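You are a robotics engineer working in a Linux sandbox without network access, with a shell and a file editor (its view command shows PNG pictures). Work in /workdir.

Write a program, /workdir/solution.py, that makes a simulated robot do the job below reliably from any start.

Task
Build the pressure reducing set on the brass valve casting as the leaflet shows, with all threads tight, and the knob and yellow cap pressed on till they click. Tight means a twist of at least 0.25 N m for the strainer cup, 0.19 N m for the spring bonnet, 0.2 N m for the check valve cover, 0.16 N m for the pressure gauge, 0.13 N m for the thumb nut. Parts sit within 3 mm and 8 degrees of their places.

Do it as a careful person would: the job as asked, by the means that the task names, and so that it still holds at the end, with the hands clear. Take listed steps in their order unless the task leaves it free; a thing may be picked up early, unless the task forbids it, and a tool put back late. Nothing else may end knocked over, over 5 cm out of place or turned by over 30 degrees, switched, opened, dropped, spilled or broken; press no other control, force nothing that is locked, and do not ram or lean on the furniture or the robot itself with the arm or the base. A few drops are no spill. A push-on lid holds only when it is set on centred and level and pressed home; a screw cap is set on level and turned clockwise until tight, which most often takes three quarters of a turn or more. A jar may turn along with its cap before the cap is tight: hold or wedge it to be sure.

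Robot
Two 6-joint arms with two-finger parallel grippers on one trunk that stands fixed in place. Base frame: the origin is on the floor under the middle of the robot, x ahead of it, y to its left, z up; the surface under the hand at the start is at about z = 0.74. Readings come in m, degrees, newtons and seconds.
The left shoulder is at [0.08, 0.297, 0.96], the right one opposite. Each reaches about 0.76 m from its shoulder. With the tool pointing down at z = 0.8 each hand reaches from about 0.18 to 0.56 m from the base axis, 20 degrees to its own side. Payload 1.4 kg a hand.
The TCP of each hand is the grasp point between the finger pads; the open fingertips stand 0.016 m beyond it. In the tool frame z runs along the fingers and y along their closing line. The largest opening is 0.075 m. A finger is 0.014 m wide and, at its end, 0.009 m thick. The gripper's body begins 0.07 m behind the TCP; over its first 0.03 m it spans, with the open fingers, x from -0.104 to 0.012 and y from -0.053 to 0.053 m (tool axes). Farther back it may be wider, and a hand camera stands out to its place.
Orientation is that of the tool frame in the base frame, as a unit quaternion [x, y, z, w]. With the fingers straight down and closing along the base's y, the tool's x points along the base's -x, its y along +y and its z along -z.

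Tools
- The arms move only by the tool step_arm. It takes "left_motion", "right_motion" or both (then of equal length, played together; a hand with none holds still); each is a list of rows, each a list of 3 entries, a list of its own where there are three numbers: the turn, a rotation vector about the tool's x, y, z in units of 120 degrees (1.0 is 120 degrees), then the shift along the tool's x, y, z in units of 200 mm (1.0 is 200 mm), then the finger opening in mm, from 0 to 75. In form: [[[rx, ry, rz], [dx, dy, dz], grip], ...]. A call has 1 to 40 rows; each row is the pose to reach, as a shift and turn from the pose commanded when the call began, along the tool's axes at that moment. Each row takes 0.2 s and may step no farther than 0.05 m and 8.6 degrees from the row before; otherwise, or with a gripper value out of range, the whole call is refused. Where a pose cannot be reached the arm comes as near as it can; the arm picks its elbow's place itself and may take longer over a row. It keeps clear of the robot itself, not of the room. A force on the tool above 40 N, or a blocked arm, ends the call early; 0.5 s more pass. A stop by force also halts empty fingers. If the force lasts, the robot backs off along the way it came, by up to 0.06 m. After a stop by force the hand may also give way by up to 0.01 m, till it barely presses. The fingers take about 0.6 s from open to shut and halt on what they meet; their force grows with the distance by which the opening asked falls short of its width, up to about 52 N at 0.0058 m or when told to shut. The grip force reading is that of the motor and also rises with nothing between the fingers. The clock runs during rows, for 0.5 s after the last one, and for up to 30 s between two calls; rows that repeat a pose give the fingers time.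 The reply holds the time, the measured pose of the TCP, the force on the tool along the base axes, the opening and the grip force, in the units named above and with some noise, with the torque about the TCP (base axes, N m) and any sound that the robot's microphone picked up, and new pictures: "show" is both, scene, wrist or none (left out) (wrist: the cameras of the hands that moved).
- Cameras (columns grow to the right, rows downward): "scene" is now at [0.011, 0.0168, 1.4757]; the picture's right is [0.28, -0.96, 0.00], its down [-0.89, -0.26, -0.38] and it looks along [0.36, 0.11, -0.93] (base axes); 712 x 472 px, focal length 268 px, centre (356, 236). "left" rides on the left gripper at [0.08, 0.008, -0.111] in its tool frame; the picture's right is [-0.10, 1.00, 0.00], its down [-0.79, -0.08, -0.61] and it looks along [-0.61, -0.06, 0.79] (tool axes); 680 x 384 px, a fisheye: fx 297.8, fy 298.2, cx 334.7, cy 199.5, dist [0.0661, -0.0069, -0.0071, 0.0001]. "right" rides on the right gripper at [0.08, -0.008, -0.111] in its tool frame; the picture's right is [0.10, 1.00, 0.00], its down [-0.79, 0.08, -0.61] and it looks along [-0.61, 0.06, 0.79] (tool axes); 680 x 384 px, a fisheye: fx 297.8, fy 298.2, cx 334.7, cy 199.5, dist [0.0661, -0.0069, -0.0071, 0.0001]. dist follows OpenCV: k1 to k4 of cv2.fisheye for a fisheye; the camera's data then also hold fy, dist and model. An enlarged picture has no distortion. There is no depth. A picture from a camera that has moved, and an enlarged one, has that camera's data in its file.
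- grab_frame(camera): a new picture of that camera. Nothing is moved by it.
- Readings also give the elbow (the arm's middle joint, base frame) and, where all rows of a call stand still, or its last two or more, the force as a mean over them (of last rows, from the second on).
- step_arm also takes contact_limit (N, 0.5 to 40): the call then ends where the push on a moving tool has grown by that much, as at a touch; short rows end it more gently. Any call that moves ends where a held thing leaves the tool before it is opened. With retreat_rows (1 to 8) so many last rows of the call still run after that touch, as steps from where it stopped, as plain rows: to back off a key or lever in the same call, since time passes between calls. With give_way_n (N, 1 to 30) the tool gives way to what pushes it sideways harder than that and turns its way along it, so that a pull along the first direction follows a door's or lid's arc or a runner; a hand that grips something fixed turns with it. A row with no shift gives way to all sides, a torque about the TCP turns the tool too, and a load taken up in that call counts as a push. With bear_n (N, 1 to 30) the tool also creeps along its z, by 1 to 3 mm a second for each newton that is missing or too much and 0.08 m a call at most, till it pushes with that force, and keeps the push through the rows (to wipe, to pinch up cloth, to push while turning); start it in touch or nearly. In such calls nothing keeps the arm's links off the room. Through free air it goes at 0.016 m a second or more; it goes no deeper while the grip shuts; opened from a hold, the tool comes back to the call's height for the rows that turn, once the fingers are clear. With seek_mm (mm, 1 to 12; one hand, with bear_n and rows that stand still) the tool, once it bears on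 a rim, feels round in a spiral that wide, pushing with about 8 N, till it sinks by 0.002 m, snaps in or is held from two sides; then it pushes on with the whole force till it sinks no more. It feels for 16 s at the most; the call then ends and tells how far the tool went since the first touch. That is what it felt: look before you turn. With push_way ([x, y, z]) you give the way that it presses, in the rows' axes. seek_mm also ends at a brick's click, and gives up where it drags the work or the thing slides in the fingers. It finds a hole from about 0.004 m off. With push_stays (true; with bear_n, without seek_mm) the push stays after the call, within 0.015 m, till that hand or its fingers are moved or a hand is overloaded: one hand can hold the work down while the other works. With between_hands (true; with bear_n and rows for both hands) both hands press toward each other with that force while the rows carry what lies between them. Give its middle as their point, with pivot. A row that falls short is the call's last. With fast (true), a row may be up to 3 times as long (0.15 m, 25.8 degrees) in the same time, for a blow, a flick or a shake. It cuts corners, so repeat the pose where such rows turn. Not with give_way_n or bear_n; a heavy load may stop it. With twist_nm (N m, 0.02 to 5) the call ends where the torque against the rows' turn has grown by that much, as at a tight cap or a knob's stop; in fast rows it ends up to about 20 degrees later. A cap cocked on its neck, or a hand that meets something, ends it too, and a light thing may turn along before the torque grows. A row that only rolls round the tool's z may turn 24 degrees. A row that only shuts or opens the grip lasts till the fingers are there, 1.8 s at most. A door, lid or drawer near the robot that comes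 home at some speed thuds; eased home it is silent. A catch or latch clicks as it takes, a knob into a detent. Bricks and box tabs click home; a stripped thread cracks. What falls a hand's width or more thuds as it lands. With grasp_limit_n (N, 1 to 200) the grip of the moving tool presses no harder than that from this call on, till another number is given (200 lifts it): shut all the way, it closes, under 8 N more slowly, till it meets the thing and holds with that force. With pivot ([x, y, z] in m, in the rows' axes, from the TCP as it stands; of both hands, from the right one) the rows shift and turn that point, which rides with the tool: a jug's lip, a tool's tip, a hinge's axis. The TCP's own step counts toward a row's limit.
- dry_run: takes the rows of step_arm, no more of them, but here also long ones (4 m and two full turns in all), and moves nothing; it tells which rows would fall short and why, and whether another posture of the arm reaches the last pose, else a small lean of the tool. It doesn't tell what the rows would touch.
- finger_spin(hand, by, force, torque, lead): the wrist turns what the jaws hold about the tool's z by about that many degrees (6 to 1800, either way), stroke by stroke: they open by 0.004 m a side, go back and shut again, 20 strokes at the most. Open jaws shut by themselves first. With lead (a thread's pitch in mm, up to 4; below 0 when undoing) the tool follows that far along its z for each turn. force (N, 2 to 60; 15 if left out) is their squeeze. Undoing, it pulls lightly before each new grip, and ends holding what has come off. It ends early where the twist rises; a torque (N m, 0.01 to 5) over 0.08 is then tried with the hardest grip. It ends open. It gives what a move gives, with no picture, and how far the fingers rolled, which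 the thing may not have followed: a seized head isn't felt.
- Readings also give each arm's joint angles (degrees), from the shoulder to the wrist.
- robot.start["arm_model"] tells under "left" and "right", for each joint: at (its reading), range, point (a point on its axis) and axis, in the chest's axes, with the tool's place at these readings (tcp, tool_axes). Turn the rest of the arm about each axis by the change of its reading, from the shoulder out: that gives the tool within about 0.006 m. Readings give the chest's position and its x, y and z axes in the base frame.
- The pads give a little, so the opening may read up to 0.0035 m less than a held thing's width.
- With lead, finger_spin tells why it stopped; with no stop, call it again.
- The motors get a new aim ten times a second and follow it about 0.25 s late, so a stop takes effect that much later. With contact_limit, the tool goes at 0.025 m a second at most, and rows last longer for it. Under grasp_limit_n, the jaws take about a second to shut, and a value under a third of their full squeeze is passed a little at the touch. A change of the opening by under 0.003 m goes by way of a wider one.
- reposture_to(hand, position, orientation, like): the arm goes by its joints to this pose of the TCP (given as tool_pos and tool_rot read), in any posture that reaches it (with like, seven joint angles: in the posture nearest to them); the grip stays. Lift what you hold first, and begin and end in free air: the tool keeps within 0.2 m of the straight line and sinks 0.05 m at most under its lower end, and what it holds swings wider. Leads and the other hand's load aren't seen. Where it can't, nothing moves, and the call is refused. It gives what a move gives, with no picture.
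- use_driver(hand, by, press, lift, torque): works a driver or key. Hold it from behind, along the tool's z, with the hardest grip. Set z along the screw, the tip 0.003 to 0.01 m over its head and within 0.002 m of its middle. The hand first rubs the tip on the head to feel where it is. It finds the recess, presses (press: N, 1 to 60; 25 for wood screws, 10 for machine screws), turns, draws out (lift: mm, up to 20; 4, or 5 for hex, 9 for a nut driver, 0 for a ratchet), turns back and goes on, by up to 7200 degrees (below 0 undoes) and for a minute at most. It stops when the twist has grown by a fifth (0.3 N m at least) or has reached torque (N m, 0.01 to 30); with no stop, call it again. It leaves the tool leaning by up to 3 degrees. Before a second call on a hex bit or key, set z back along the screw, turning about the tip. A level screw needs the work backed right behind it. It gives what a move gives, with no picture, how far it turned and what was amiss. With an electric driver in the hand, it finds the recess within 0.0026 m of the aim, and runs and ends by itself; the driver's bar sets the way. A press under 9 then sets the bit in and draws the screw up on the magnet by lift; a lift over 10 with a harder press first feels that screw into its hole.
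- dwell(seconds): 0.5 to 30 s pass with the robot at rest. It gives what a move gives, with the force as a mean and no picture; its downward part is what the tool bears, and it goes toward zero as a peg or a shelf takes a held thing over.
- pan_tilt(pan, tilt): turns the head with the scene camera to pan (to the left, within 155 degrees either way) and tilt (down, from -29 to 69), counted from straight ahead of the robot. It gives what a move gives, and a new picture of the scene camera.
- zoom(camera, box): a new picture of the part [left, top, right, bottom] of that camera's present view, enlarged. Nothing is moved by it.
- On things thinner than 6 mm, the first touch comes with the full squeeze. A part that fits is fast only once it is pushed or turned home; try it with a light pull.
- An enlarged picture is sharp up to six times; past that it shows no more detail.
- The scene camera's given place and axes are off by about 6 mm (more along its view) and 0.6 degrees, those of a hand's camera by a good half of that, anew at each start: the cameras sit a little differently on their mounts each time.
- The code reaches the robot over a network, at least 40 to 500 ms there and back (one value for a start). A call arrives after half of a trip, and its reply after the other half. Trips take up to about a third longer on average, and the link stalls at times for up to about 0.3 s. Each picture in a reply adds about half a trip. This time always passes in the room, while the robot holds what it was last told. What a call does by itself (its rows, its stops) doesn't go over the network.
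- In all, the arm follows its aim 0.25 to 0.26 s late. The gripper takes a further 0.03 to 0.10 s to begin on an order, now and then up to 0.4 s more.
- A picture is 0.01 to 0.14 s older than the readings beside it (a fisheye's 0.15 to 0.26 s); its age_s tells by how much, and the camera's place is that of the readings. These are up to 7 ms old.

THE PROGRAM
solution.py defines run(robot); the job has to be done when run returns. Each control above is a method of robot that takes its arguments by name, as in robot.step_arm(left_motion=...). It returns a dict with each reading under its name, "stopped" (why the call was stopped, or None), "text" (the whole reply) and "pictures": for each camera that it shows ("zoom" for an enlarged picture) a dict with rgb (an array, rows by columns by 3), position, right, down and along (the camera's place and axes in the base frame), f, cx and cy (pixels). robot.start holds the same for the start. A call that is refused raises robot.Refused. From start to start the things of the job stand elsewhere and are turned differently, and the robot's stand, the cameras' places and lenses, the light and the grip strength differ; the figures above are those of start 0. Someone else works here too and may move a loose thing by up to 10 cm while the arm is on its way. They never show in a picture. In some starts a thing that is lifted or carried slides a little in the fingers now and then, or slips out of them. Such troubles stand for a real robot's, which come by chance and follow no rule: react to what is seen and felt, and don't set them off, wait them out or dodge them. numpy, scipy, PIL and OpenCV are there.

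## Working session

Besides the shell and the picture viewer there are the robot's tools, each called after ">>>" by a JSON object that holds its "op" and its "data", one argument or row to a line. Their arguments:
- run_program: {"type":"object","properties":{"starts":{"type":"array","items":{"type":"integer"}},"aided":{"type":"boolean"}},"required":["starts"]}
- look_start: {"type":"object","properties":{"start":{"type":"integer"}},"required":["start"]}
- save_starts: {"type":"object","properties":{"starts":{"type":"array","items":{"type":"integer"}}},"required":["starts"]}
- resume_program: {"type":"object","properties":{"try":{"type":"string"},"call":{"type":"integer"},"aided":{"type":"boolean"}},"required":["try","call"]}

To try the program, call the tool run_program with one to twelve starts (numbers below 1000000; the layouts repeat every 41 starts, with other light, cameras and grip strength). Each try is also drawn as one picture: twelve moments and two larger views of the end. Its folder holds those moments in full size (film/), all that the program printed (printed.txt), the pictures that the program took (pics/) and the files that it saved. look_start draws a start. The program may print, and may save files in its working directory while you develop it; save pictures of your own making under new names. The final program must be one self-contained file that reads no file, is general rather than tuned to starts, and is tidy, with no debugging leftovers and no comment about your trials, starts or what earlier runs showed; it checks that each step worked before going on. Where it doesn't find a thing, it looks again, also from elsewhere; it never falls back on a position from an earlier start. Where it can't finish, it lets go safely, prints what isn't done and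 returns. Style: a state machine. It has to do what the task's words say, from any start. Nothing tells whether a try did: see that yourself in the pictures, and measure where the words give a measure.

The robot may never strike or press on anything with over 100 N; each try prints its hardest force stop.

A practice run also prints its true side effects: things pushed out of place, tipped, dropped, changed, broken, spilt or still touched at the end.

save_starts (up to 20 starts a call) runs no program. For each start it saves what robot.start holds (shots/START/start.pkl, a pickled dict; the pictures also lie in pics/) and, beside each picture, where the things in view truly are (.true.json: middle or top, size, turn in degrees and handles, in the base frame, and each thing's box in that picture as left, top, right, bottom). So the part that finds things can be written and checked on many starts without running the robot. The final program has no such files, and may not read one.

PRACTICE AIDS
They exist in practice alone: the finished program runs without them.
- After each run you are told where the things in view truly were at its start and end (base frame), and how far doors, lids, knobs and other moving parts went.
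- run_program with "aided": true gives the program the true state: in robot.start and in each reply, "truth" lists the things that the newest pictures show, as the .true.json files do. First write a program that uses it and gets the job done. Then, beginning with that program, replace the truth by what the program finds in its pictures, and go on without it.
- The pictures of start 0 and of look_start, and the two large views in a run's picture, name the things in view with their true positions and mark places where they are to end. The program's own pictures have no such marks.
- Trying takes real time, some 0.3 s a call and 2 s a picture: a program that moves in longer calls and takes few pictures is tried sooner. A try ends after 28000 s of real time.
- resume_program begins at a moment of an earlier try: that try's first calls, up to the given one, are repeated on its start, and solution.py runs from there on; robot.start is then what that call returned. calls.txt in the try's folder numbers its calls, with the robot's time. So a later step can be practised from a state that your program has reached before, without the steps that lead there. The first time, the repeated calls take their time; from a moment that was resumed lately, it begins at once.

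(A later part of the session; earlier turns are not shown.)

```bash
cd /workdir && cat src/a_geom.py src/b_bench.py src/c_arm.py
```

```text
"""Builds the pressure reducing set on the brass valve casting."""
import heapq
import itertools
import re
from functools import cached_property, lru_cache, partial

import cv2
import numpy as np

cv2.setNumThreads(1)

MM = 0.001
DEG = np.pi / 180
UP = np.array([0.0, 0.0, 1.0])
TABLE_Z = 0.74
DOWN = np.diag([-1.0, 1.0, -1.0])


class Trouble(Exception):
    """A step did not work out; the state machine decides what comes next."""


# ---------------------------------------------------------------- geometry

def norm(v):
    return np.sqrt(np.sum(np.square(v), axis=-1))


def unit(v):
    v = np.asarray(v, float)
    return v / (norm(v)[..., None] + 1e-12)


def cross(a, b):
    a, b = np.asarray(a), np.asarray(b)
    return np.stack([a[..., 1] * b[..., 2] - a[..., 2] * b[..., 1],
                     a[..., 2] * b[..., 0] - a[..., 0] * b[..., 2],
                     a[..., 0] * b[..., 1] - a[..., 1] * b[..., 0]], -1)


def rot(vector):
    return cv2.Rodrigues(np.asarray(vector, float))[0]


def rotvec(R):
    axis = np.array([R[2, 1] - R[1, 2], R[0, 2] - R[2, 0], R[1, 0] - R[0, 1]]) / 2
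    sine, cosine = norm(axis), (np.trace(R) - 1) / 2
    if cosine < -0.99:
        return cv2.Rodrigues(R)[0].ravel()
    return axis * (np.arctan2(sine, cosine) / sine if sine > 1e-9 else 1.0)


def rot_z(angle):
    return rot(UP * angle)


def rot_between(a, b):
    """The smallest rotation that takes direction a to direction b."""
    axis = cross(a, b)
    if norm(axis) < 1e-9:
        return np.eye(3) if a @ b > 0 else rot(np.pi * across(a))
    return rot(unit(axis) * np.arctan2(norm(axis), a @ b))


def across(a):
    return unit(cross(a, [1.0, 0, 0] if abs(a[0]) < 0.8 else [0, 1.0, 0]))


def angle_between(a, b):
    return np.arctan2(norm(cross(a, b)), a @ b)


def heading(angle):
    return np.array([np.cos(angle), np.sin(angle), 0.0])


def azimuth(v):
    return np.arctan2(v[1], v[0])


def wrap(angle):
    return (angle + np.pi) % (2 * np.pi) - np.pi


def at_height(point, z):
    return np.array([point[0], point[1], z])


def from_quaternion(q):
    q = unit(q)
    return rot(unit(q[:3]) * 2 * np.arctan2(norm(q[:3]), q[3]))


def to_quaternion(R):
    vector = rotvec(R)
    return np.r_[unit(vector) * np.sin(norm(vector) / 2), np.cos(norm(vector) / 2)]


def gauss_newton(residual, x, step, rounds=3):
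    """Least squares by finite differences; gives the solution and its information matrix."""
    for _ in range(rounds):
        r = residual(x)
        J = np.stack([(residual(x + d) - r) / s for d, s in zip(np.diag(step), step)], 1)
        info = J.T @ J
        x = x - np.linalg.solve(info, J.T @ r)
    return x, info


# ---------------------------------------------------------------- pictures

class View:
    """A picture with the pose and lens of the camera that took it."""

    def __init__(self, picture):
        self.rgb = np.ascontiguousarray(picture["rgb"])
        self.p = np.array(picture["position"], float)
        u, _, vt = np.linalg.svd(np.array([picture[k] for k in ("right", "down", "along")], float).T)
        self.R = u @ vt
        self.f = np.array([picture["f"], picture.get("fy", picture["f"])], float)
        self.centre = np.array([picture["cx"], picture["cy"]], float)
        self.dist = np.array(picture["dist"]) if picture.get("model") == "fisheye" else None
        self.size = np.array(self.rgb.shape[1::-1])
        self.cache = {}

    def posed(self, p, R):
        other = object.__new__(View)
        other.__dict__.update(self.__dict__, p=p, R=R)
        return other

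    def _stretch(self, angle):
        k, a2 = self.dist, angle * angle
        return 1 + a2 * (k[0] + a2 * (k[1] + a2 * (k[2] + a2 * k[3])))

    def project(self, points):
        d = (points - self.p) @ self.R
        if self.dist is None:
            return self.centre + self.f * d[..., :2] / np.maximum(d[..., 2:], 1e-6)
        r = norm(d[..., :2]) + 1e-12
        angle = np.minimum(np.arctan2(r, d[..., 2]), 1.5)
        return self.centre + self.f * d[..., :2] * (angle * self._stretch(angle) / r)[..., None]

    def ray(self, pixels):
        xy = (np.asarray(pixels, float) - self.centre) / self.f
        if self.dist is None:
            return unit(np.concatenate([xy, np.ones_like(xy[..., :1])], -1)) @ self.R.T
        r = norm(xy)[..., None] + 1e-12
        angle = r
        for _ in range(8):
            angle = r / self._stretch(angle)
        return np.concatenate([xy / r * np.sin(angle), np.cos(angle)], -1) @ self.R.T

    def on_plane(self, pixels, z):
        return hit_plane(self.p, self.ray(pixels), z)

    def shows(self, pixels, margin=0):
        return np.all((pixels >= margin) & (pixels <= self.size - 1 - margin), axis=-1)

    def scale(self, point):
        """Pixels per metre at that point."""
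        d = point - self.p
        return self.f[0] / (norm(d) if self.dist is not None else max(d @ self.R[:, 2], 1e-3))


def hit_plane(origin, rays, z):
    return origin + rays * ((z - origin[2]) / np.minimum(rays[..., 2:], -1e-6))


def sample(image, pixels):
    """Bilinear samples at an array of pixels; zero outside the picture."""
    flat = np.asarray(pixels, np.float32).reshape(-1, 2)
    count = len(flat)
    flat = np.concatenate([flat, np.zeros((-count % 256 + 256, 2), np.float32)]).reshape(-1, 256, 2)
    values = cv2.remap(image, flat, None, cv2.INTER_LINEAR)
    return values.reshape(-1, *image.shape[2:])[:count].reshape(pixels.shape[:-1] + image.shape[2:])


def blur(image, sigma):
    return cv2.GaussianBlur(image, (0, 0), sigma)


def shrink(mask, size):
    return cv2.erode(mask.astype(np.uint8), np.ones((size, size), np.uint8)) > 0


def grow(mask, size):
    return cv2.dilate(mask.astype(np.uint8), cv2.getStructuringElement(cv2.MORPH_ELLIPSE, (size, size))) > 0


def tone(view, sigma):
    """The picture on a scale where edges weigh much the same in light and in shade."""
    sigma = max(0.6, round(sigma * 2) / 2)
    if ("tone", sigma) not in view.cache:
        view.cache["tone", sigma] = blur(np.sqrt(view.rgb.astype(np.float32) + 8), sigma)
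    return view.cache["tone", sigma]


def find_edges(view, points, tangents, reach, usable=None):
    """Looks across each model edge for the picture's edge.

    Gives the edge pixels, their normals and their weights.
    """
    pixels = view.project(points)
    along = unit(view.project(points + 1e-4 * tangents) - pixels)
    normals = along[:, ::-1] * [1, -1]
    reach = max(reach * view.scale(points.mean(0)), 2.0)
    step = max(0.5, reach / 10)
    offsets = np.arange(-12, 13) * step
    line = pixels[:, None] + offsets[:, None] * normals[:, None]
    image = tone(view, 0.8 * step)
    strip = sum(sample(image, line + k * max(step, 1.2) * along[:, None]) for k in (-1, 0, 1)) / 3
    slope = norm(strip[:, 2:] - strip[:, :-2]) * max(0.8 * step, 1.0) / step
    peak = (slope[:, 1:-1] >= slope[:, :-2]) & (slope[:, 1:-1] > slope[:, 2:])
    merit = peak * np.sqrt(slope[:, 1:-1]) * np.exp(-(offsets[2:-2] / reach) ** 2 * 1.5)
    best = merit.argmax(1) + 1
    before, top, after = (slope[np.arange(len(best)), best + k] for k in (-1, 0, 1))
    fraction = np.clip(0.5 * (before - after) / (before - 2 * top + after - 1e-9), -0.5, 0.5)
    found = pixels + (offsets[best + 1] + fraction * step)[:, None] * normals
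    weight = np.clip((top - 0.15) / 0.6, 0, 1) * (merit.max(1) > 0) * view.shows(pixels, reach + 3)
    if usable is not None:
        weight = weight * usable(pixels)
    return found, normals, weight


def fit_edges(model, x, sigma, reaches, noise=0.4 * MM):
    """Moves the parameters x till the model's edges lie on the pictures' edges.

    model(x) gives a list of (place, tangents, usable), where place(x) gives a view and the
    edge points for parameters near x. sigma is how far each parameter may be from its first value.
    Gives the parameters, the share of edges that were met, and the parameters' deviations.
    """
    start, sigma = np.array(x, float), np.array(sigma, float)
    x, steps = start, np.diag(np.minimum(sigma, 0.01) * 0.01)
    for reach in reaches:
        rows, gaps, weights = [], [], []
        for place, tangents, usable in model(x):
            view, points = place(x)
            if not len(points):
                continue
            found, normals, weight = find_edges(view, points, tangents, reach, usable)
            pixels, scale = view.project(points), view.scale(points.mean(0))
            moved = [place(x + d) for d in steps]
            rows.append(np.stack([np.sum((v.project(X) - pixels) * normals, 1) for v, X in moved], 1)
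                        / np.diag(steps) / scale)
            gaps.append(np.sum((found - pixels) * normals, 1) / scale)
            seen = view.shows(pixels, 4) & (usable(pixels) > 0 if usable else True)
            weights.append(np.where(seen, weight, -1))
        if not rows:
            return x, 0.0, sigma
        J, gap, weight = np.concatenate(rows), np.concatenate(gaps), np.concatenate(weights)
        change = np.zeros(len(x))
        for width in (0.7, 0.4, 0.3, 0.3):
            w = np.maximum(weight, 0) / (1 + ((gap - J @ change) / (width * reach)) ** 2) ** 2 / noise ** 2
            info = (J.T * w) @ J + np.diag(sigma ** -2)
            change = np.linalg.solve(info, (J.T * w) @ gap + (start - x) / sigma ** 2)
        x = x + change
    met = np.maximum(weight, 0) * np.exp(-((gap - J @ change) / (0.6 * reaches[-1])) ** 2)
    return x, met.sum() / max(np.sum(weight >= 0), 1), np.sqrt(np.diag(np.linalg.inv(info)))


# ---------------------------------------------------------------- the bench as the head camera sees it

BOARD_SIZE = np.array([0.264, 0.34])
BOARD_Z = 0.754
WORK_AREA = (-0.197, -0.625, 0.315)
MAP_ORIGIN = np.array([0.10, -0.70])
MAP_SHAPE = (720, 1400)


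def plane_grid(origin, shape, step, z):
    x, y = (np.arange(n, dtype=np.float32) * step + o for n, o in zip(shape, origin))
    return np.stack([*np.meshgrid(x, y, indexing="ij"), np.full(shape, z, np.float32)], -1)


def warp(image, view, grid):
    pixels = view.project(grid).astype(np.float32)
    return cv2.remap(image, pixels, None, cv2.INTER_LINEAR)


def mat_mask(rgb):
    r, g, b = np.moveaxis(blur(rgb, 1).astype(np.float32) + 1, -1, 0)
    return (g > 1.07 * r) & (g < 1.9 * r) & (g > 0.95 * b) & (g < 1.6 * b) & (g > 22)


def wood_mask(rgb):
    r, g, b = np.moveaxis(blur(rgb, 1).astype(np.float32) + 1, -1, 0)
    return (r > 0.995 * g) & (r > 1.22 * b) & (r < 1.7 * g) & (r > 70)


class Board:
    """The kit board, whose known size also tells the head camera's height and tilt."""

    def __init__(self, centre, yaw):
        self.centre, self.yaw = at_height(centre, BOARD_Z), yaw

    def to_world(self, local):
        return self.centre + np.asarray(local) @ rot_z(self.yaw).T

    def outside(self, points):
        """Distance beyond the board's outline; negative over the board."""
        return np.max(np.abs(self.to_local(points)[..., :2]) - BOARD_SIZE / 2, axis=-1)

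    def to_local(self, points):
        return (points - self.centre) @ rot_z(self.yaw)

    def in_work_area(self, points):
        local = self.to_local(points)
        return (local[..., 0] > WORK_AREA[0]) & (local[..., 1] > WORK_AREA[1]) & (local[..., 1] < WORK_AREA[2])

    def floor(self, points):
        return np.where(self.outside(points) < 0, BOARD_Z, TABLE_Z)


def match_pattern(vote, origin, step, boxes, degrees):
    """Where a pattern of weighted boxes fits a map of votes best: the share met, the place and the yaw."""
    reach = max(norm(np.abs(np.array(box[:2])).max(0)) for box in boxes)
    grid = plane_grid([-step * int(reach / step)] * 2, [2 * int(reach / step) + 1] * 2, step, 0)
    best = (-np.inf,)
    for yaw in np.asarray(degrees) * DEG:
        local = (grid @ rot_z(yaw))[..., :2]
        pattern = sum(weight * np.all((local > low) & (local < high), -1) for low, high, weight in boxes)
        score = cv2.filter2D(vote, -1, (pattern / np.abs(pattern).sum()).astype(np.float32),
                             borderType=cv2.BORDER_CONSTANT)
        _, top, _, (column, row) = cv2.minMaxLoc(score)
        if top > best[0]:
            best = (top, origin[:2] + step * np.array([row, column]), yaw)
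    return best


def outline_board(tiles):
    """The board's rough place: where a rectangle of its size holds most wood."""
    step, half = 2 * MM, BOARD_SIZE / 2
    grid = plane_grid(MAP_ORIGIN, np.array(MAP_SHAPE) // 2, step, BOARD_Z)
    vote = sum(warp(wood_mask(view.rgb).astype(np.float32) - mat_mask(view.rgb), view, grid) for view in tiles)
    share, centre, yaw = match_pattern(np.clip(vote, -1, 1), MAP_ORIGIN, step,
                                       [(-half, half, 2), (-half - 8 * MM, half + 8 * MM, -1)], np.arange(-12, 13, 1.5))
    if share < 0.4:
        raise Trouble("the kit board was not found")
    return Board(centre, yaw)


def fit_board(tiles):
    """Gives the board and the correction (rise, turn) of the head camera's pose."""
    rough = outline_board(tiles)
    eye = rot_z(-rough.yaw) @ (tiles[0].p - rough.centre)
    points, tangents = [], []
    for axis, sign in itertools.product((0, 1), (-1, 1)):
        line = np.zeros((70, 3))
        line[:, axis] = sign * BOARD_SIZE[axis] / 2
        line[:, 1 - axis] = np.linspace(-0.48, 0.48, 70) * BOARD_SIZE[1 - axis]
        if sign * (eye[axis] - line[0, axis]) > 0:
            line[:, 2] = TABLE_Z - BOARD_Z
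        points.append(line)
        tangents.append(np.tile(np.eye(3)[1 - axis], (70, 1)))
    points, tangents = np.concatenate(points), np.concatenate(tangents)
    entries = []
    for view in tiles:
        seen = view.shows(view.project(rough.to_world(points)), 25)
        rgb = view.rgb.astype(np.float32) + 4
        warmth = np.clip(110 + 600 * np.log(rgb[..., :1] / rgb[..., 1:2]), 0, 120)
        warm = view.posed(view.p, view.R)
        warm.rgb, warm.cache = np.repeat(warmth, 3, 2), {}

        def place(x, warm=warm, local=points[seen]):
            board = Board(rough.centre[:2] + x[:2], rough.yaw + x[2])
            return warm.posed(warm.p + UP * x[3], rot([x[4], x[5], 0]) @ warm.R), board.to_world(local)

        entries.append((place, tangents[seen] @ rot_z(rough.yaw).T, None))
    x, share, _ = fit_edges(lambda x: entries, np.zeros(6), [0.03, 0.03, 0.05, 0.01, 0.01, 0.01],
                            np.array([12, 8, 5, 3, 2, 1.2, 1.0]) * MM)
    if share < 0.35:
        raise Trouble("the kit board's edges were not found")
    return Board(rough.centre[:2] + x[:2], rough.yaw + x[2]), x[3], rot([x[4], x[5], 0])


def mat_texture(view, grid):
    """The fine mottling of the bench mat on a 1 mm grid, and where the mat is seen."""
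    if "mottle" not in view.cache:
        light = np.log(view.rgb.astype(np.float32) @ np.float32([0.3, 0.55, 0.15]) + 4)
        view.cache["mottle"] = np.dstack([blur(light, 0.6), shrink(mat_mask(view.rgb), 5)])
    light, seen = np.moveaxis(warp(view.cache["mottle"], view, grid), -1, 0)
    seen = (seen > 0.99).astype(np.float32)
< truncated lines 382-440 >
... + dx - search, 0])))
        return np.array(pairs, float).reshape(-1, 2, 3).transpose(1, 0, 2)

    def locate(self, view, searches):
        """The view at its true pose and the information on that pose (shift, turn), or None."""
        for search in searches:
            seen, true = self.match(view, search)
            if len(seen) < 10:
                return None
            rays = seen - view.p
            slant = np.clip(0.2 / norm(rays), 0.4, 1.0)
            gaps = (true - seen)[:, :2]
            support = np.sum(norm(gaps[:, None] - gaps) < 0.25 * search * MM, axis=1)
            x = np.r_[gaps[support.argmax()], 0, 0, 0, 0]

            def miss(x):
                return (hit_plane(view.p + x[:3], rays @ rot(x[3:]).T, TABLE_Z) - true)[:, :2]

            for width in np.array([0.3, 0.2, 0.1, 0.06]) * search * MM + 0.4 * MM:
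                weight = slant / (1 + (norm(miss(x)) / width) ** 2) / (0.7 * MM)
                x, info = gauss_newton(
                    lambda x: np.r_[(miss(x) * weight[:, None]).ravel(), x / 0.05], x, np.full(6, 1e-5), 1)
            view = view.posed(view.p + x[:3], rot(x[3:]) @ view.R)
        good = norm(miss(x)) < 1.0 * MM
        return (view, info) if good.sum() >= max(10, 0.5 * len(good)) else None


# ---------------------------------------------------------------- the arms

SIDE = {"left": 1, "right": -1}
SHOULDER_Z, SHOULDER_OUT = 0.96, 0.02
UPPER_ARM, FOREARM, FOREARM_BEND = 0.264, np.hypot(0.245, 0.06), np.arctan2(0.06, 0.245)
WRIST_LINK, HAND_LINK, HAND_OFFSET = 0.0739, 0.1664, 0.044
JOINT_LOW = np.array([-140, -88, 2, -88, -88, -118]) * DEG
JOINT_HIGH = np.array([140, 118, 175, 88, 88, 118]) * DEG
FRICTION_LAG = np.array([0.25, 0.78, 0.60, 0.40, 0.36, 0.38]) * DEG
WEIGHT_LAG = np.array([0, 0.08, -0.2, 0.1, 0, 0]) * DEG
JOINT_PLAY = 0.25 * DEG
OPEN = 75.0


def base_of(hand):
    return np.array([0.06, 0.3 * SIDE[hand], SHOULDER_Z])


def forward(hand, q):
    """The tool's pose at these joint angles, and the places of elbow, wrist and hand."""
    out, side = heading(q[0]), heading(q[0] + np.pi / 2)

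    def link(angle):
        return np.sin(angle) * out + np.cos(angle) * UP

    pitch = q[1] + q[2] + q[3]
    elbow = base_of(hand) + SHOULDER_OUT * out + UPPER_ARM * link(q[1])
    wrist = elbow + FOREARM * link(q[1] + q[2] - FOREARM_BEND)
    centre = wrist + WRIST_LINK * link(pitch)
    z = np.cos(q[4]) * link(pitch) + np.sin(q[4]) * side
    back = link(pitch + np.pi / 2)
    x = np.cos(q[5]) * back + np.sin(q[5]) * cross(z, back)
    return centre + HAND_LINK * z + HAND_OFFSET * x, np.array([x, cross(z, x), z]).T, (elbow, wrist, centre)


def inverse(hand, p, R):
    """Joint angles for tool poses (arrays allowed); NaN where the arm is too short."""
    x, z = R[..., :, 0], R[..., :, 2]
    centre = p - HAND_LINK * z - HAND_OFFSET * x - base_of(hand)
    yaw = np.arctan2(centre[..., 1], centre[..., 0])
    out = np.stack([np.cos(yaw), np.sin(yaw), 0 * yaw], -1)
    pitch = np.arctan2(np.sum(z * out, -1), z[..., 2]) % (2 * np.pi)
    lean = np.arcsin(np.clip(np.sum(z * cross(UP, out), -1), -1, 1))
    back = np.cos(pitch)[..., None] * out - np.sin(pitch)[..., None] * UP
    roll = np.arctan2(np.sum(x * cross(z, back), -1), np.sum(x * back, -1))
    far = norm(centre[..., :2]) - SHOULDER_OUT - WRIST_LINK * np.sin(pitch)
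    high = centre[..., 2] - WRIST_LINK * np.cos(pitch)
    cosine = (far ** 2 + high ** 2 - UPPER_ARM ** 2 - FOREARM ** 2) / (2 * UPPER_ARM * FOREARM)
    bend = np.arccos(np.where(np.abs(cosine) <= 1, cosine, np.nan))
    shoulder = np.arctan2(far, high) - np.arctan2(FOREARM * np.sin(bend), UPPER_ARM + FOREARM * np.cos(bend))
    elbow = bend + FOREARM_BEND
    return np.stack([yaw, shoulder, elbow, pitch - shoulder - elbow, lean, roll], -1)


def joint_room(q):
    """The least angle left to any joint's limit or to the stretched arm; negative beyond."""
    room = np.minimum(np.min(np.minimum(q - JOINT_LOW, JOINT_HIGH - q), -1),
                      (q[..., 2] - FOREARM_BEND - 12 * DEG) / 3)
    return np.where(np.isnan(room), -1.0, room)


class ArmModel:
    """Learns where the hand truly is from what the motors read.

    Its parameters are joint offsets, flex under weight, play, and the mounts of base and hand.
    """

    SIGMA = np.r_[[0.03] * 6, [0.003] * 4, [0.002] * 6, [0.012, 0.012, 0.004], [0.008] * 3,
                  [0.002] * 3, [0.005] * 3]
    PLAY_GUESS = np.array([-0.06, -0.1, -0.08, -0.17, -0.07, -0.05]) * DEG

    def __init__(self, hand):
        self.hand = hand
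        self.x = np.zeros(len(self.SIGMA))
        self.x[10:16] = self.PLAY_GUESS
        self.info = np.diag(self.SIGMA ** -2.0)
        self.nudge = None

    def weight_torques(self, q):
        p, R, (elbow, wrist, centre) = forward(self.hand, q)
        out, shoulder = heading(q[0]), base_of(self.hand)
        masses = [((shoulder + elbow) / 2, 1.2), ((elbow + wrist) / 2, 1.0), (centre, 0.4),
                  (centre + 0.07 * R[:, 2], 0.8)]
        torques = [sum(9.8 * m * (c - joint) @ out for c, m in masses[k:])
                   for k, joint in enumerate((shoulder, elbow, wrist))]
        return np.array(torques + [-0.55 * np.sin(q[4])])

    def predict(self, x, q, play, torques):
        bent = q + x[:6] + x[10:16] * play
        bent[1:5] += x[6:10] * torques
        p, R, _ = forward(self.hand, bent)
        base, tilt = base_of(self.hand), rot(x[19:22])
        return base + x[16:19] + tilt @ (p + R @ x[22:25] - base), tilt @ R @ rot(x[25:28])

    def pose(self, q, play):
        p, R = self.predict(self.x, q, play, self.weight_torques(q))
        if self.nudge is None:
            return p, R
        where, shift, turn = self.nudge
        near = np.exp(-(norm(q - where) / 0.7) ** 2)
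        return p + near * shift, rot(near * turn) @ R

    def joints(self, p, R, play):
        """The motor angles that put the hand truly at this pose."""
        aim_p, aim_R = p, R
        q = inverse(self.hand, p, R)
        for _ in range(4):
            if np.isnan(q).any():
                q = inverse(self.hand, aim_p - 0.03 * unit(at_height(p - base_of(self.hand), 0)), aim_R)
                if np.isnan(q).any():
                    return q
            read_p, read_R, _ = forward(self.hand, q)
            true_p, true_R = self.pose(q, play)
            aim_p, aim_R = read_p + p - true_p, read_R @ true_R.T @ R
            q = inverse(self.hand, aim_p, aim_R)
        return q

    def learn(self, q, play, p, R, covariance):
        """Takes in a measured pose of the hand; covariance is that of its (shift, turn)."""
        torques, old = self.weight_torques(q), self.x

        def miss(x):
            model_p, model_R = self.predict(x, q, play, torques)
            return np.r_[p - model_p, rotvec(R @ model_R.T)]

        scatter = np.diag(np.r_[[0.6 * MM] * 3, [0.1 * DEG] * 3] ** 2)
        whiten = np.linalg.cholesky(np.linalg.inv(covariance + scatter)).T
        prior = np.linalg.cholesky(self.info).T
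        self.x, self.info = gauss_newton(lambda x: np.r_[whiten @ miss(x), prior @ (x - old)],
                                         old, np.full(len(old), 1e-6))
        rest = scatter @ np.linalg.solve(covariance + scatter, miss(self.x))
        self.nudge = (q, rest[:3], rest[3:])


class Arm:
    """One arm, moved in true coordinates.

    The motors' aim is kept as joint angles; it is unknown after a call that the robot steered itself.
    """

    def __init__(self, robot, hand):
        self.robot, self.hand = robot, hand
        self.model = ArmModel(hand)
        self.play = np.zeros(6)
        self.grip = OPEN
        self.q = self.aim = None
        self.read(robot.start)
        self.camera = View(robot.start["pictures"][hand])
        p, R, _ = forward(hand, self.q)
        self.mount_p, self.mount_R = R.T @ (self.camera.p - p), R.T @ self.camera.R

    def read(self, reply):
        def value(name):
            return np.array(reply[f"{self.hand}_{name}"], float)

        q = inverse(self.hand, value("tool_pos"), from_quaternion(value("tool_rot")))
        if np.isnan(q).any():
            q = self.q
        if self.q is not None:
            self.play = np.clip(self.play + (q - self.q) / JOINT_PLAY * 2, -1, 1)
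        self.q, self.reply = q, reply
        self.force, self.torque = value("contact_force"), value("torque")
        self.width = float(value("grip_width")) / MM
        return reply

    @property
    def pose(self):
        return self.model.pose(self.q, self.play)

    def solve(self, p, R):
        q = self.model.joints(p, R, self.play)
        q = self.model.joints(p, R, np.clip(self.play + np.nan_to_num(q - self.q) / JOINT_PLAY * 2, -1, 1))
        if joint_room(q) < 0:
            raise Trouble(f"the {self.hand} arm cannot reach there")
        return q

    def solve_near(self, p, R):
        """As solve, but the tool may lean outward to reach farther."""
        side = cross(unit(at_height(p - base_of(self.hand), 0)), UP)
        for lean in np.arange(0, 50, 4) * DEG:
            q = self.model.joints(p, rot(side * lean) @ R, self.play)
            if joint_room(q) >= 0:
                return q
        raise Trouble(f"the {self.hand} arm cannot reach there")

    def rows(self, aims, grips):
        p0, R0, _ = forward(self.hand, self.q if self.aim is None else self.aim)
        poses = [forward(self.hand, q)[:2] for q in aims]
        return {self.hand + "_motion": [
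            [(rotvec(R0.T @ R) / (120 * DEG)).tolist(), (R0.T @ (p - p0) / 0.2).tolist(),
             float(np.clip(grip, 0, OPEN))] for (p, R), grip in zip(poses, grips)]}

    def clears_body(self, postures):
        """Asks the robot whether these postures keep clear of its own body."""
        aims = [*np.linspace(self.q, postures[0], 7)[1:-1], *postures]
        text = self.robot.dry_run(**self.rows(aims, [self.grip] * len(aims)))["text"]
        short = re.search(r"fall short: row ([\d, ]+)", text)
        return not short or max(map(int, re.findall(r"\d+", short[1]))) <= 5

    def send(self, aims, **options):
        reply = self.read(self.robot.step_arm(**self.rows(aims, [self.grip] * len(aims)), **options))
        self.aim = None if reply["stopped"] or "bear_n" in options else aims[-1]
        return reply

    def stay(self, rows=1, grip=None, **options):
        """Rows that stand still: to work the fingers, or to let the robot press."""
        self.grip = self.grip if grip is None else grip
        aim = self.aim
        reply = self.send([self.q if aim is None else aim] * rows, **options)
        if aim is None:
            self.aim = None
        return reply

    def twist(self, angle, **options):
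        """Adds to the aim a turn about the tool's z, and holds it for a reading."""
        rows = [[[0, 0, angle / (120 * DEG)], [0, 0, 0], self.grip]] * 3
        self.aim = None
        return self.read(self.robot.step_arm(**{self.hand + "_motion": rows}, **options))

    def relax(self):
        """Takes the load off the joints."""
        self.aim_at(self.q)
        self.aim = self.q if self.aim is None else self.aim

    def aim_at(self, aim):
        """Gives the motors an aim near by, whatever their aim was before."""
        p, R, _ = forward(self.hand, aim)
        reply = self.read(self.robot.reposture_to(
            hand=self.hand, position=p.tolist(), orientation=to_quaternion(R).tolist(),
            like=self.reply[f"{self.hand}_joint angles"]))
        self.aim = None if reply["stopped"] else aim
        return reply

    def rest(self):
        """Lets the joints creep to a halt."""
        self.read(self.robot.dwell(seconds=0.5))

    def lead(self, path):
        """Aims that lead a joint path by the friction, so that the joints follow it."""
        aims, last = [], self.q
        lag = np.zeros(6) if self.aim is None else np.clip(self.aim - self.q, -2 * FRICTION_LAG, 2 * FRICTION_LAG)
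        softness = (0.25 + 0.9 * np.exp(-norm(path[-1] - self.q) / (1.5 * DEG))) * DEG
        for q in path:
            step = q - last
            lag = lag + (WEIGHT_LAG + np.sign(step) * FRICTION_LAG - lag) * (1 - np.exp(-np.abs(step) / softness))
            aims.append(q + lag)
            last = q
        return aims

    def split(self, aims, shift, turn):
        """Adds rows where a step would be too long."""
        rows, last = [], self.aim
        for q in aims:
            for count in itertools.count(1):
                steps = [last + (q - last) * k / count for k in range(count + 1)]
                poses = [forward(self.hand, s) for s in steps]
                if all(norm(b[0] - a[0]) <= shift and norm(rotvec(b[1] @ a[1].T)) <= turn
                       for a, b in zip(poses, poses[1:])):
                    break
            rows += steps[1:]
            last = q
        return rows

    def play_path(self, path, fast=False, grip=None, **options):
        """Follows a joint path; gives the last reply, which tells of any stop."""
        if self.aim is None:
            self.relax()
        reach = 2.2 if fast else 1.0
        rows = self.split(self.lead(path), 0.046 * reach, 8.2 * DEG * reach)
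        self.grip = self.grip if grip is None else grip
        if fast:
            rows.append(rows[-1])
            options["fast"] = True
        for first in range(0, len(rows), 40):
            reply = self.send(rows[first:first + 40], **options)
            if self.aim is None:
                break
        return reply

    def line(self, p, R, step):
        """The joint path of a straight move."""
        p0, R0 = self.pose
        turn = rotvec(R @ R0.T)
        count = int(max(1, np.ceil(norm(p - p0) / step), np.ceil(norm(turn) / (7 * DEG))))
        return [self.solve(p0 + (p - p0) * k / count, rot(turn * k / count) @ R0) for k in range(1, count + 1)]

    def move(self, p, R, step=0.03, **options):
        return self.play_path(self.line(p, R, step), **options)

    def creep(self, q):
        """A short and exact step."""
        return self.aim_at(self.lead([q])[-1])

    def approach(self, p, R, within):
        """Creeps to a pose in free air till it is there, seen from above."""
        for _ in range(4):
            self.creep(self.solve(p, R))
            if norm((self.pose[0] - p) * [1, 1, 0.4]) < within:
                break

    def place_camera(self, view):
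        """Gives a picture just taken by this hand's camera its true pose."""
        p, R = self.pose
        return view.posed(p + R @ self.mount_p, R @ forward(self.hand, self.q)[1].T @ view.R)

    def learn(self, guess, view, info):
        """Takes in a picture whose pose was guessed as one thing and found to be another."""
        p, R = self.pose
        turn = view.R @ guess.R.T
        lever = turn @ (p - guess.p)
        carry = np.eye(6)
        carry[:3, 3:] = cross(np.eye(3), lever).T
        self.model.learn(self.q, self.play, view.p + lever, turn @ R, carry @ np.linalg.inv(info) @ carry.T)
```

```bash
cd /workdir && cat src/d_shapes.py src/e_kit.py
```

```text
# ---------------------------------------------------------------- shapes

class Lathe:
    """A body of revolution about z.

    Each loop lists its corners anticlockwise as (radius, height) in mm; a third entry gives
    the colour from that corner on. A smooth body shows no edges but its outline.
    """

    CELL, MARGIN = 0.5 * MM, 30 * MM

    def __init__(self, *loops, smooth=False):
        self.smooth, self.colours, starts, ends, self.before = smooth, [], [], [], []
        for loop in loops:
            self.before += list(len(starts) + np.roll(np.arange(len(loop)), 1))
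            for corner, following in zip(loop, loop[1:] + loop[:1]):
                self.colours.append(corner[2] if len(corner) > 2 else self.colours[-1])
                starts.append(corner[:2])
                ends.append(following[:2])
        self.starts, self.ends = np.array(starts) * MM, np.array(ends) * MM
        self.normals = unit((self.ends - self.starts)[:, ::-1] * [1, -1])
        self.faces = np.flatnonzero(self.starts[:, 0] + self.ends[:, 0] > 0)

    @cached_property
    def field(self):
        radius, height = self.starts.max(0) + self.MARGIN
        grid = np.stack(np.meshgrid(np.arange(0, radius, self.CELL) + 1e-7,
                                    np.arange(-self.MARGIN, height, self.CELL) + 1e-7), -1)
        nearest, inside = np.inf, False
        for a, b in zip(self.starts[self.faces], self.ends[self.faces]):
            along = np.clip((grid - a) @ (b - a) / np.sum((b - a) ** 2), 0, 1)
            nearest = np.minimum(nearest, norm(grid - a - along[..., None] * (b - a)))
            share = (grid[..., 1] - a[1]) / (b[1] - a[1] + 1e-15)
            inside = inside ^ ((share >= 0) & (share < 1) & (a[0] + share * (b[0] - a[0]) > grid[..., 0]))
        return np.minimum(np.where(inside, -nearest, nearest) - self.MARGIN, 0).astype(np.float32)

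    def distance(self, points):
        cells = np.stack([np.hypot(points[..., 0], points[..., 1]), points[..., 2] + self.MARGIN], -1)
        return sample(self.field, cells / self.CELL) + self.MARGIN

    @staticmethod
    def swept(corner, angles):
        r, h, angles = np.broadcast_arrays(corner[..., 0], corner[..., 1], angles)
        return np.stack([r * np.cos(angles), r * np.sin(angles), h], -1)

    def edges(self, eye, spacing):
        points, tangents = [], []
        for k in self.faces:
            a, b, normal = self.starts[k], self.ends[k], self.normals[k]
            if a[0] > 0:
                angles = np.linspace(0, 2 * np.pi, max(8, int(2 * np.pi * a[0] / spacing)), endpoint=False)
                ring = self.swept(a, angles + k)
                one, other = (np.sum(self.swept(n, angles + k) * (eye - ring), 1) > 0
                              for n in (normal, self.normals[self.before[k]]))
                seen = one ^ other if self.smooth else one | other
                points.append(ring[seen])
                tangents.append(cross(UP, ring[seen]) / a[0])
            count = int(norm(b - a) / spacing)
            if count and normal[0] > 0.1:
                cosine = (a[0] - normal[1] * (eye[2] - a[1]) / normal[0]) / (norm(eye[:2]) + 1e-9)
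                line = a + (b - a) * (np.arange(count)[:, None] + 0.5) / count
                for angle in (azimuth(eye) + np.array([-1, 1]) * np.arccos(cosine) if abs(cosine) < 1 else ()):
                    points.append(self.swept(line, angle))
                    tangents.append(np.tile(self.swept(unit(b - a), angle), (count, 1)))
        return np.concatenate(points), np.concatenate(tangents)

    def skin(self, spacing):
        points, normals, colours = [], [], []
        for k in self.faces:
            a, b = self.starts[k], self.ends[k]
            count = int(np.pi * (a[0] + b[0]) * norm(b - a) / spacing ** 2 + 0.5)
            share, angles = (np.arange(count) + 0.5) / max(count, 1), np.arange(count) * 2.399963
            if abs(b[0] - a[0]) > 1e-6:
                share = (np.sqrt(a[0] ** 2 + share * (b[0] ** 2 - a[0] ** 2)) - a[0]) / (b[0] - a[0])
            points.append(self.swept(a + share[:, None] * (b - a), angles))
            normals.append(self.swept(self.normals[k], angles))
            colours += [self.colours[k]] * count
        return np.concatenate(points), np.concatenate(normals), np.array(colours, int)


class Block:
    """A box between two corners, given in mm."""

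    def __init__(self, low, high, colour):
        self.middle, self.half = (np.add(high, low) / 2 * MM, np.subtract(high, low) / 2 * MM)
        self.colour = colour

    def distance(self, points):
        beyond = np.abs(points - self.middle) - self.half
        return norm(np.maximum(beyond, 0)) + np.minimum(beyond.max(-1), 0)

    def steps(self, axis, spacing):
        count = max(1, int(2 * self.half[axis] / spacing))
        return ((np.arange(count) + 0.5) / count * 2 - 1)[:, None] * self.half[axis] * np.eye(3)[axis]

    def edges(self, eye, spacing):
        points, tangents = [], []
        for axis, *signs in itertools.product(range(3), (-1, 1), (-1, 1)):
            corner = np.insert(signs, axis, 0)
            if np.any(corner * (eye - self.middle) > self.half):
                points.append(self.middle + corner * self.half + self.steps(axis, spacing))
                tangents.append(np.tile(np.eye(3)[axis], (len(points[-1]), 1)))
        return np.concatenate(points), np.concatenate(tangents)

    def skin(self, spacing):
        points, normals = [], []
        for axis, sign in itertools.product(range(3), (-1, 1)):
            normal = sign * np.eye(3)[axis]
            face = self.steps(axis - 1, spacing)[:, None] + self.steps(axis - 2, spacing)
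            points.append(self.middle + normal * self.half + face.reshape(-1, 3))
            normals.append(np.tile(normal, (len(points[-1]), 1)))
        points = np.concatenate(points)
        return points, np.concatenate(normals), np.full(len(points), self.colour)


class Hull:
    """A convex solid, given by its corners in mm; it only hides things."""

    def __init__(self, corners):
        self.corners = np.array(corners, float) * MM
        planes = []
        for a, b, c in itertools.combinations(self.corners, 3):
            for normal in unit(cross(b - a, c - a) * [[1e6], [-1e6]]):
                if norm(normal) > 0.9 and np.max((self.corners - a) @ normal) < 1e-7:
                    planes.append([*normal, -normal @ a])
        self.planes = np.unique(np.round(planes, 5), axis=0)

    def distance(self, points):
        return np.max(points @ self.planes[:, :3].T + self.planes[:, 3], -1)


class Group:
    """Shapes joined rigidly; each piece is a shape, or a shape with its place and turn."""

    def __init__(self, *pieces):
        self.pieces = [Solid(*piece) if isinstance(piece, tuple) else Solid(piece) for piece in pieces]

    def distance(self, points):
        return np.min([piece.distance(points) for piece in self.pieces], 0)

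    def edges(self, eye, spacing):
        return tuple(map(np.concatenate, zip(*[piece.all_edges(eye, spacing) for piece in self.pieces])))

    def skin(self, spacing):
        return tuple(map(np.concatenate, zip(*[piece.skin(spacing) for piece in self.pieces])))


@lru_cache(maxsize=None)
def skin_of(shape, spacing):
    points, normals, colours = shape.skin(spacing)
    outside = shape.distance(points) > -0.2 * MM
    return points[outside], normals[outside], colours[outside]


@lru_cache(maxsize=None)
def ball_of(shape):
    points = shape.corners if isinstance(shape, Hull) else skin_of(shape, 3 * MM)[0]
    middle = (points.min(0) + points.max(0)) / 2
    return middle, norm(points - middle).max() + 2 * MM


class Solid:
    """A shape at a pose."""

    def __init__(self, shape, p=(0, 0, 0), R=np.eye(3)):
        self.shape, self.p, self.R = shape, np.array(p, float), R

    @property
    def axis(self):
        return self.R[:, 2]

    @property
    def middle(self):
        return self.at(ball_of(self.shape)[0])

    @property
    def size(self):
        return ball_of(self.shape)[1]

    def pieces(self):
        if not isinstance(self.shape, Group):
            return [self]
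        return [piece.carried(self.p, self.R) for piece in self.shape.pieces]

    def at(self, local):
        return self.p + np.asarray(local) @ self.R.T

    def local(self, points):
        return (points - self.p) @ self.R

    def carried(self, p, R):
        """The solid after it was given relative to a frame, and that frame is at this pose."""
        return Solid(self.shape, p + R @ self.p, R @ self.R)

    def relative(self, p, R):
        return Solid(self.shape, R.T @ (self.p - p), R.T @ self.R)

    def distance(self, points):
        return self.shape.distance(self.local(points))

    def all_edges(self, eye, spacing):
        points, tangents = self.shape.edges(self.local(eye), spacing)
        return self.at(points), tangents @ self.R.T

    def skin(self, spacing):
        points, normals, colours = skin_of(self.shape, spacing)
        return self.at(points), normals @ self.R.T, colours

    def hides(self, points, eye, margin=-0.15 * MM):
        """Which of the points lie behind this solid."""
        rays, middle, size = unit(eye - points), self.middle, self.size + max(margin, 0)
        along = np.sum((middle - points) * rays, 1)
        half = np.sqrt(np.maximum(size ** 2 - norm(middle - points) ** 2 + along ** 2, 0))
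        near = (half > 0) & (along + half > 0)
        hidden = np.zeros(len(points), bool)
        if near.any():
            first, last = np.maximum(along - half, 0)[near], (along + half)[near]
            depths = first[:, None] + (last - first)[:, None] * np.linspace(0.1, 1, 24) ** 1.7
            hidden[near] = self.distance(points[near, None] + depths[..., None] * rays[near, None]).min(1) < margin
        return hidden

    def edges(self, eye, spacing, others=()):
        """The edges that can be seen from the eye, and their tangents."""
        points, tangents = self.all_edges(eye, spacing)
        seen = ~self.hides(points, eye) & (self.distance(points) > -0.2 * MM)
        for other in others:
            seen[seen] = ~other.hides(points[seen], eye, 0.5 * MM)
        return points[seen], tangents[seen]


def refine(solid, views, shift, turn, reaches, others=(), frame=np.eye(3)):
    """Fits a solid's pose to the pictures' edges.

    shift and turn tell how far the pose may be off, along and about the frame's axes.
    Gives the solid, and the share of its edges that were met.
    """
    middle = solid.middle

    def posed(x):
        R = rot(frame @ x[3:])
        return Solid(solid.shape, middle + frame @ x[:3] + R @ (solid.p - middle), R @ solid.R)

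    def model(x):
        now, entries = posed(x), []
        for view in views:
            points, tangents = now.edges(view.p, max(1.2 * MM, now.size / 50), others)
            entries.append((lambda x, view=view, local=now.local(points): (view, posed(x).at(local)),
                            tangents, None))
        return entries

    sigma = np.maximum(np.r_[np.broadcast_to(shift, 3), np.broadcast_to(turn, 3)], 1e-6)
    x, share, _ = fit_edges(model, np.zeros(6), sigma, np.array(reaches) * MM)
    return posed(x), share


# ---------------------------------------------------------------- the kit

MAT, WOOD, BRASS, BLACK, WHITE, GREY, STEEL, BLUE, GREEN, YELLOW, ORANGE, RED, CLEAR = range(13)
ALONG_X = rot([0, np.pi / 2, 0])


def ring(inner, outer, height, colour):
    return Lathe([(inner, 0, colour), (outer, 0), (outer, height), (inner, height)])


def coil(height):
    return [(11.7 + 1.5 * np.cos(a), height + 1.5 * np.sin(a), GREEN) for a in np.arange(8) * np.pi / 4]


SHAPES = {
    "cup seal": ring(18, 21.5, 3.6, BLACK),
    "strainer mesh": Lathe([(9.3, 0, WHITE), (11.6, 0), (11.6, 5.3, GREY), (11.6, 54.7, WHITE), (11.6, 60),
                            (9.3, 60, BLACK)]),
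    "strainer cup": Lathe([(18, 0, BLACK), (21.6, 0), (21.6, 14), (19.3, 14, CLEAR), (19.3, 55), (16.5, 61), (0, 61),
                           (0, 57), (15.5, 57), (15.5, 14, BLACK), (18, 14)]),
    "reducer cartridge": Lathe([(0, 0, BLUE), (11, 0), (11, 16), (6, 16, BRASS), (6, 31.7), (4.8, 33), (0, 33)]),
    "diaphragm": Lathe([(6.4, 0, BLACK), (18, 0), (18, 3), (10, 3, STEEL), (10, 12.3), (9, 13.2), (6.4, 13.2)]),
    "slip ring": ring(14.6, 17.9, 10, WHITE),
    "coil spring": ring(10.2, 13.2, 40, GREEN),
    "spring plate": Lathe([(0, 0, BRASS), (9.2, 0), (9.2, 6), (13.6, 6), (13.6, 9), (6, 9), (6, 18), (5, 19), (0, 19)]),
    "spring bonnet": Lathe([(22.5, 0, BLACK), (25.3, 0), (25.3, 16.7), (23.5, 18.8), (18.3, 18.8), (18.3, 60.4),
                            (17, 62), (8, 62, BRASS), (8, 71.7), (6.8, 73), (0, 73), (0, 58, BLACK), (14.5, 58),
                            (14.5, 14), (22.5, 14)]),
    "setting knob": Lathe([(8.3, 0, GREEN), (17, 0), (17, 15.9), (15, 18), (0, 18), (0, 10), (8.3, 10)]),
    "fibre washer": ring(13.3, 16.5, 3.2, ORANGE),
    "check valve": Lathe([(0, 0, WHITE), (10, 0), (10, 22), (7, 22, GREY), (7, 35.4), (0, 35.4)]),
    "check valve cover": Lathe([(13.5, 0, BRASS), (16.5, 0), (16.5, 11.4), (15.5, 12.5), (10.9, 12.5), (10.9, 21),
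                                (12.6, 21), (12.6, 26), (11.9, 27.4), (0, 27.4), (0, 23), (8, 23), (8, 10),
                                (13.5, 10)]),
    "pressure gauge": Lathe([(0, 0, BRASS), (6.6, 0), (6.6, 14), (9.6, 14), (9.6, 23, BLACK), (18.5, 23), (20.3, 24.2),
                             (20.3, 41), (18.4, 42, WHITE), (0, 42)]),
    "test point cap": Lathe([(5.2, 0, YELLOW), (8.1, 0), (8.1, 15.5), (7, 17), (0, 17), (0, 11), (5.2, 11)]),
    "thumb nut": Lathe([(3.5, 0, BRASS), (6, 0), (6, 4.8), (9.4, 4.8), (9.4, 13.8), (3.5, 13.8)]),
    "stop lever": Group(Block((-8.9, -7.4, 0), (-4.85, 7.4, 8), STEEL), Block((4.85, -7.4, 0), (8.9, 7.4, 8), STEEL),
                        Block((-4.85, -7.4, 0), (4.85, -3.5, 8), STEEL), Block((-4.85, 3.5, 0), (4.85, 7.4, 8), STEEL),
                        Block((8.9, -7.4, 4.5), (24, 7.4, 8), STEEL), Block((24, -8.3, 2), (55.5, 8.3, 11.5), RED)),
}

PORTS = {"stem": -113, "strainer": -57, "reducer": 3, "check": 57, "test": 88, "gauge": 122}


def port(name, *profile):
    return Lathe([(0, 14, BRASS), *profile]), (PORTS[name] * MM, 0, 0)


CASTING = Group(
    port("stem", (17, 14), (19.5, 25), (10, 39), (10, 47.3), (3, 47.3), (3, 64.3), (1.9, 65.4), (0, 65.4)),
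    port("strainer", (19, 14), (22, 30), (22, 42.2), (17.4, 42.2), (17.4, 54.5), (16.5, 55.5), (13.8, 55.5),
         (12.5, 54.2), (12.5, 37), (0, 37)),
    port("reducer", (21, 14), (24, 30), (24, 53.6), (21.4, 53.6), (21.4, 64.3), (20.6, 65.2), (19.2, 65.2),
         (18.4, 64.2), (18.4, 53.4), (12.8, 53.4), (11.8, 52.4), (11.8, 37), (0, 37)),
    port("check", (14, 14), (16.3, 30), (16.3, 50), (12.9, 50), (12.9, 60.7), (12.1, 61.5), (11.4, 61.5), (10.3, 60.4),
         (10.3, 37), (0, 37)),
    port("test", (8.4, 14), (8.4, 45), (4.6, 45), (4.6, 54.2), (3.6, 55.4), (0, 55.4)),
    port("gauge", (10.4, 14), (10.4, 51.5), (8.1, 51.5), (6.8, 50.4), (6.8, 37), (0, 37)),
    (Lathe([(0, 0, BRASS), (12.8, 0), (12.8, 13), (19.3, 13), (19.3, 25), (16.3, 25), (16.3, 299), (19.3, 299),
            (19.3, 311), (12.8, 311), (12.8, 324), (0, 324)]), (-0.161, 0, 0.0215), ALONG_X),
    *[Block((s - 10.3, -36, 0), (s + 10.3, 36, 6), BRASS) for s in (-57, 97)],
    Block((-117.4, -3.1, 47), (-108.6, 3.1, 55), BRASS), Block((-147, -4.3, 38), (-140, 4.3, 49), BRASS))


class Kind:
    """What is known of a part; heights are in mm above the casting's feet.

    seat: where its foot ends up. mouth: where its foot can first catch on something.
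    start: where its foot is when it is let go, or when turning or pressing begins.
    tip: how far above its foot the fingertips hold it for fitting. fix: how it is made fast.
    """

    def __init__(self, name, port, seat, start, mouth, tip, fix=None, torque=0.0, either_way=False):
        self.name, self.shape, self.port = name, SHAPES[name], PORTS[port] * MM
        self.seat, self.start, self.mouth, self.tip = seat * MM, start * MM, mouth * MM, tip * MM
        self.fix, self.torque, self.either_way = fix, torque, either_way
        self.round = isinstance(self.shape, Lathe)

    @cached_property
    def points(self):
        return skin_of(self.shape, 1.5 * MM)[0]

    @cached_property
    def colours(self):
        return skin_of(self.shape, 1.5 * MM)[2]

    @cached_property
    def height(self):
        return self.points[:, 2].max()

    @cached_property
    def diameter(self):
        return 2 * self.points[:, 1].max()


KINDS = {kind.name: kind for kind in (
    Kind("cup seal", "strainer", 42, 43, 55.5, 0, either_way=True),
    Kind("strainer mesh", "strainer", 37, 38, 55.5, 38, either_way=True),
    Kind("strainer cup", "strainer", 46, 50.5, 55.5, 36, "screw", 0.25),
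    Kind("reducer cartridge", "reducer", 37, 41, 53.5, 25),
    Kind("diaphragm", "reducer", 53, 60, 70, 6.5),
    Kind("slip ring", "reducer", 57, 60.5, 65, 5.5, either_way=True),
    Kind("coil spring", "reducer", 57, 58, 68, 22, either_way=True),
    Kind("spring plate", "reducer", 91, 91.5, 97, 10.5),
    Kind("spring bonnet", "reducer", 53, 57.7, 65, 40, "screw", 0.19),
    Kind("setting knob", "reducer", 115, 118, 126, 3, "click"),
    Kind("fibre washer", "check", 49, 50.5, 61.5, 0, either_way=True),
    Kind("check valve", "check", 37, 40, 61.5, 26),
    Kind("check valve cover", "check", 53, 57.3, 61.5, 4, "screw", 0.2),
    Kind("test point cap", "test", 44, 47, 55.4, 8, "click"),
    Kind("pressure gauge", "gauge", 40, 44, 51.5, 27, "screw", 0.16),
    Kind("stop lever", "stem", 47, 49, 65.6, 1),
    Kind("thumb nut", "stem", 55, 59.5, 65.6, 6, "screw", 0.13))}


def peg(x, y, radius, height):
    return Solid(Lathe([(0, 0, WOOD), (radius, 0), (radius, height), (0, height)]), (x * MM, y * MM, 0))


PEGS = [peg(100, 140, 12, 10), peg(-38, 140, 19, 13), peg(-38, 70, 14, 10), peg(-38, -70, 14, 13),
        peg(30, 70, 14, 11), peg(100, -140, 11, 13),
        Solid(Block((-116, 14, 0), (-88, 26, 10), WOOD)), Solid(Block((-116, 62, 0), (-88, 69, 10), WOOD))]
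SOCKETS = {name: Solid(SHAPES[name], np.array(place) * MM, rot_z(np.pi / 2)) for name, place in (
    ("strainer mesh", (100, 140, 10)), ("cup seal", (-38, 140, 10)), ("diaphragm", (-38, 70, 10)),
    ("fibre washer", (-38, -70, 10)), ("stop lever", (-102, 20, 6)))}
LEAFLET = Hull([(x, y, z) for x, z in ((-4, 0), (-4, 6), (120, 275), (170, 275), (170, 0)) for y in (-218, 218)])
```

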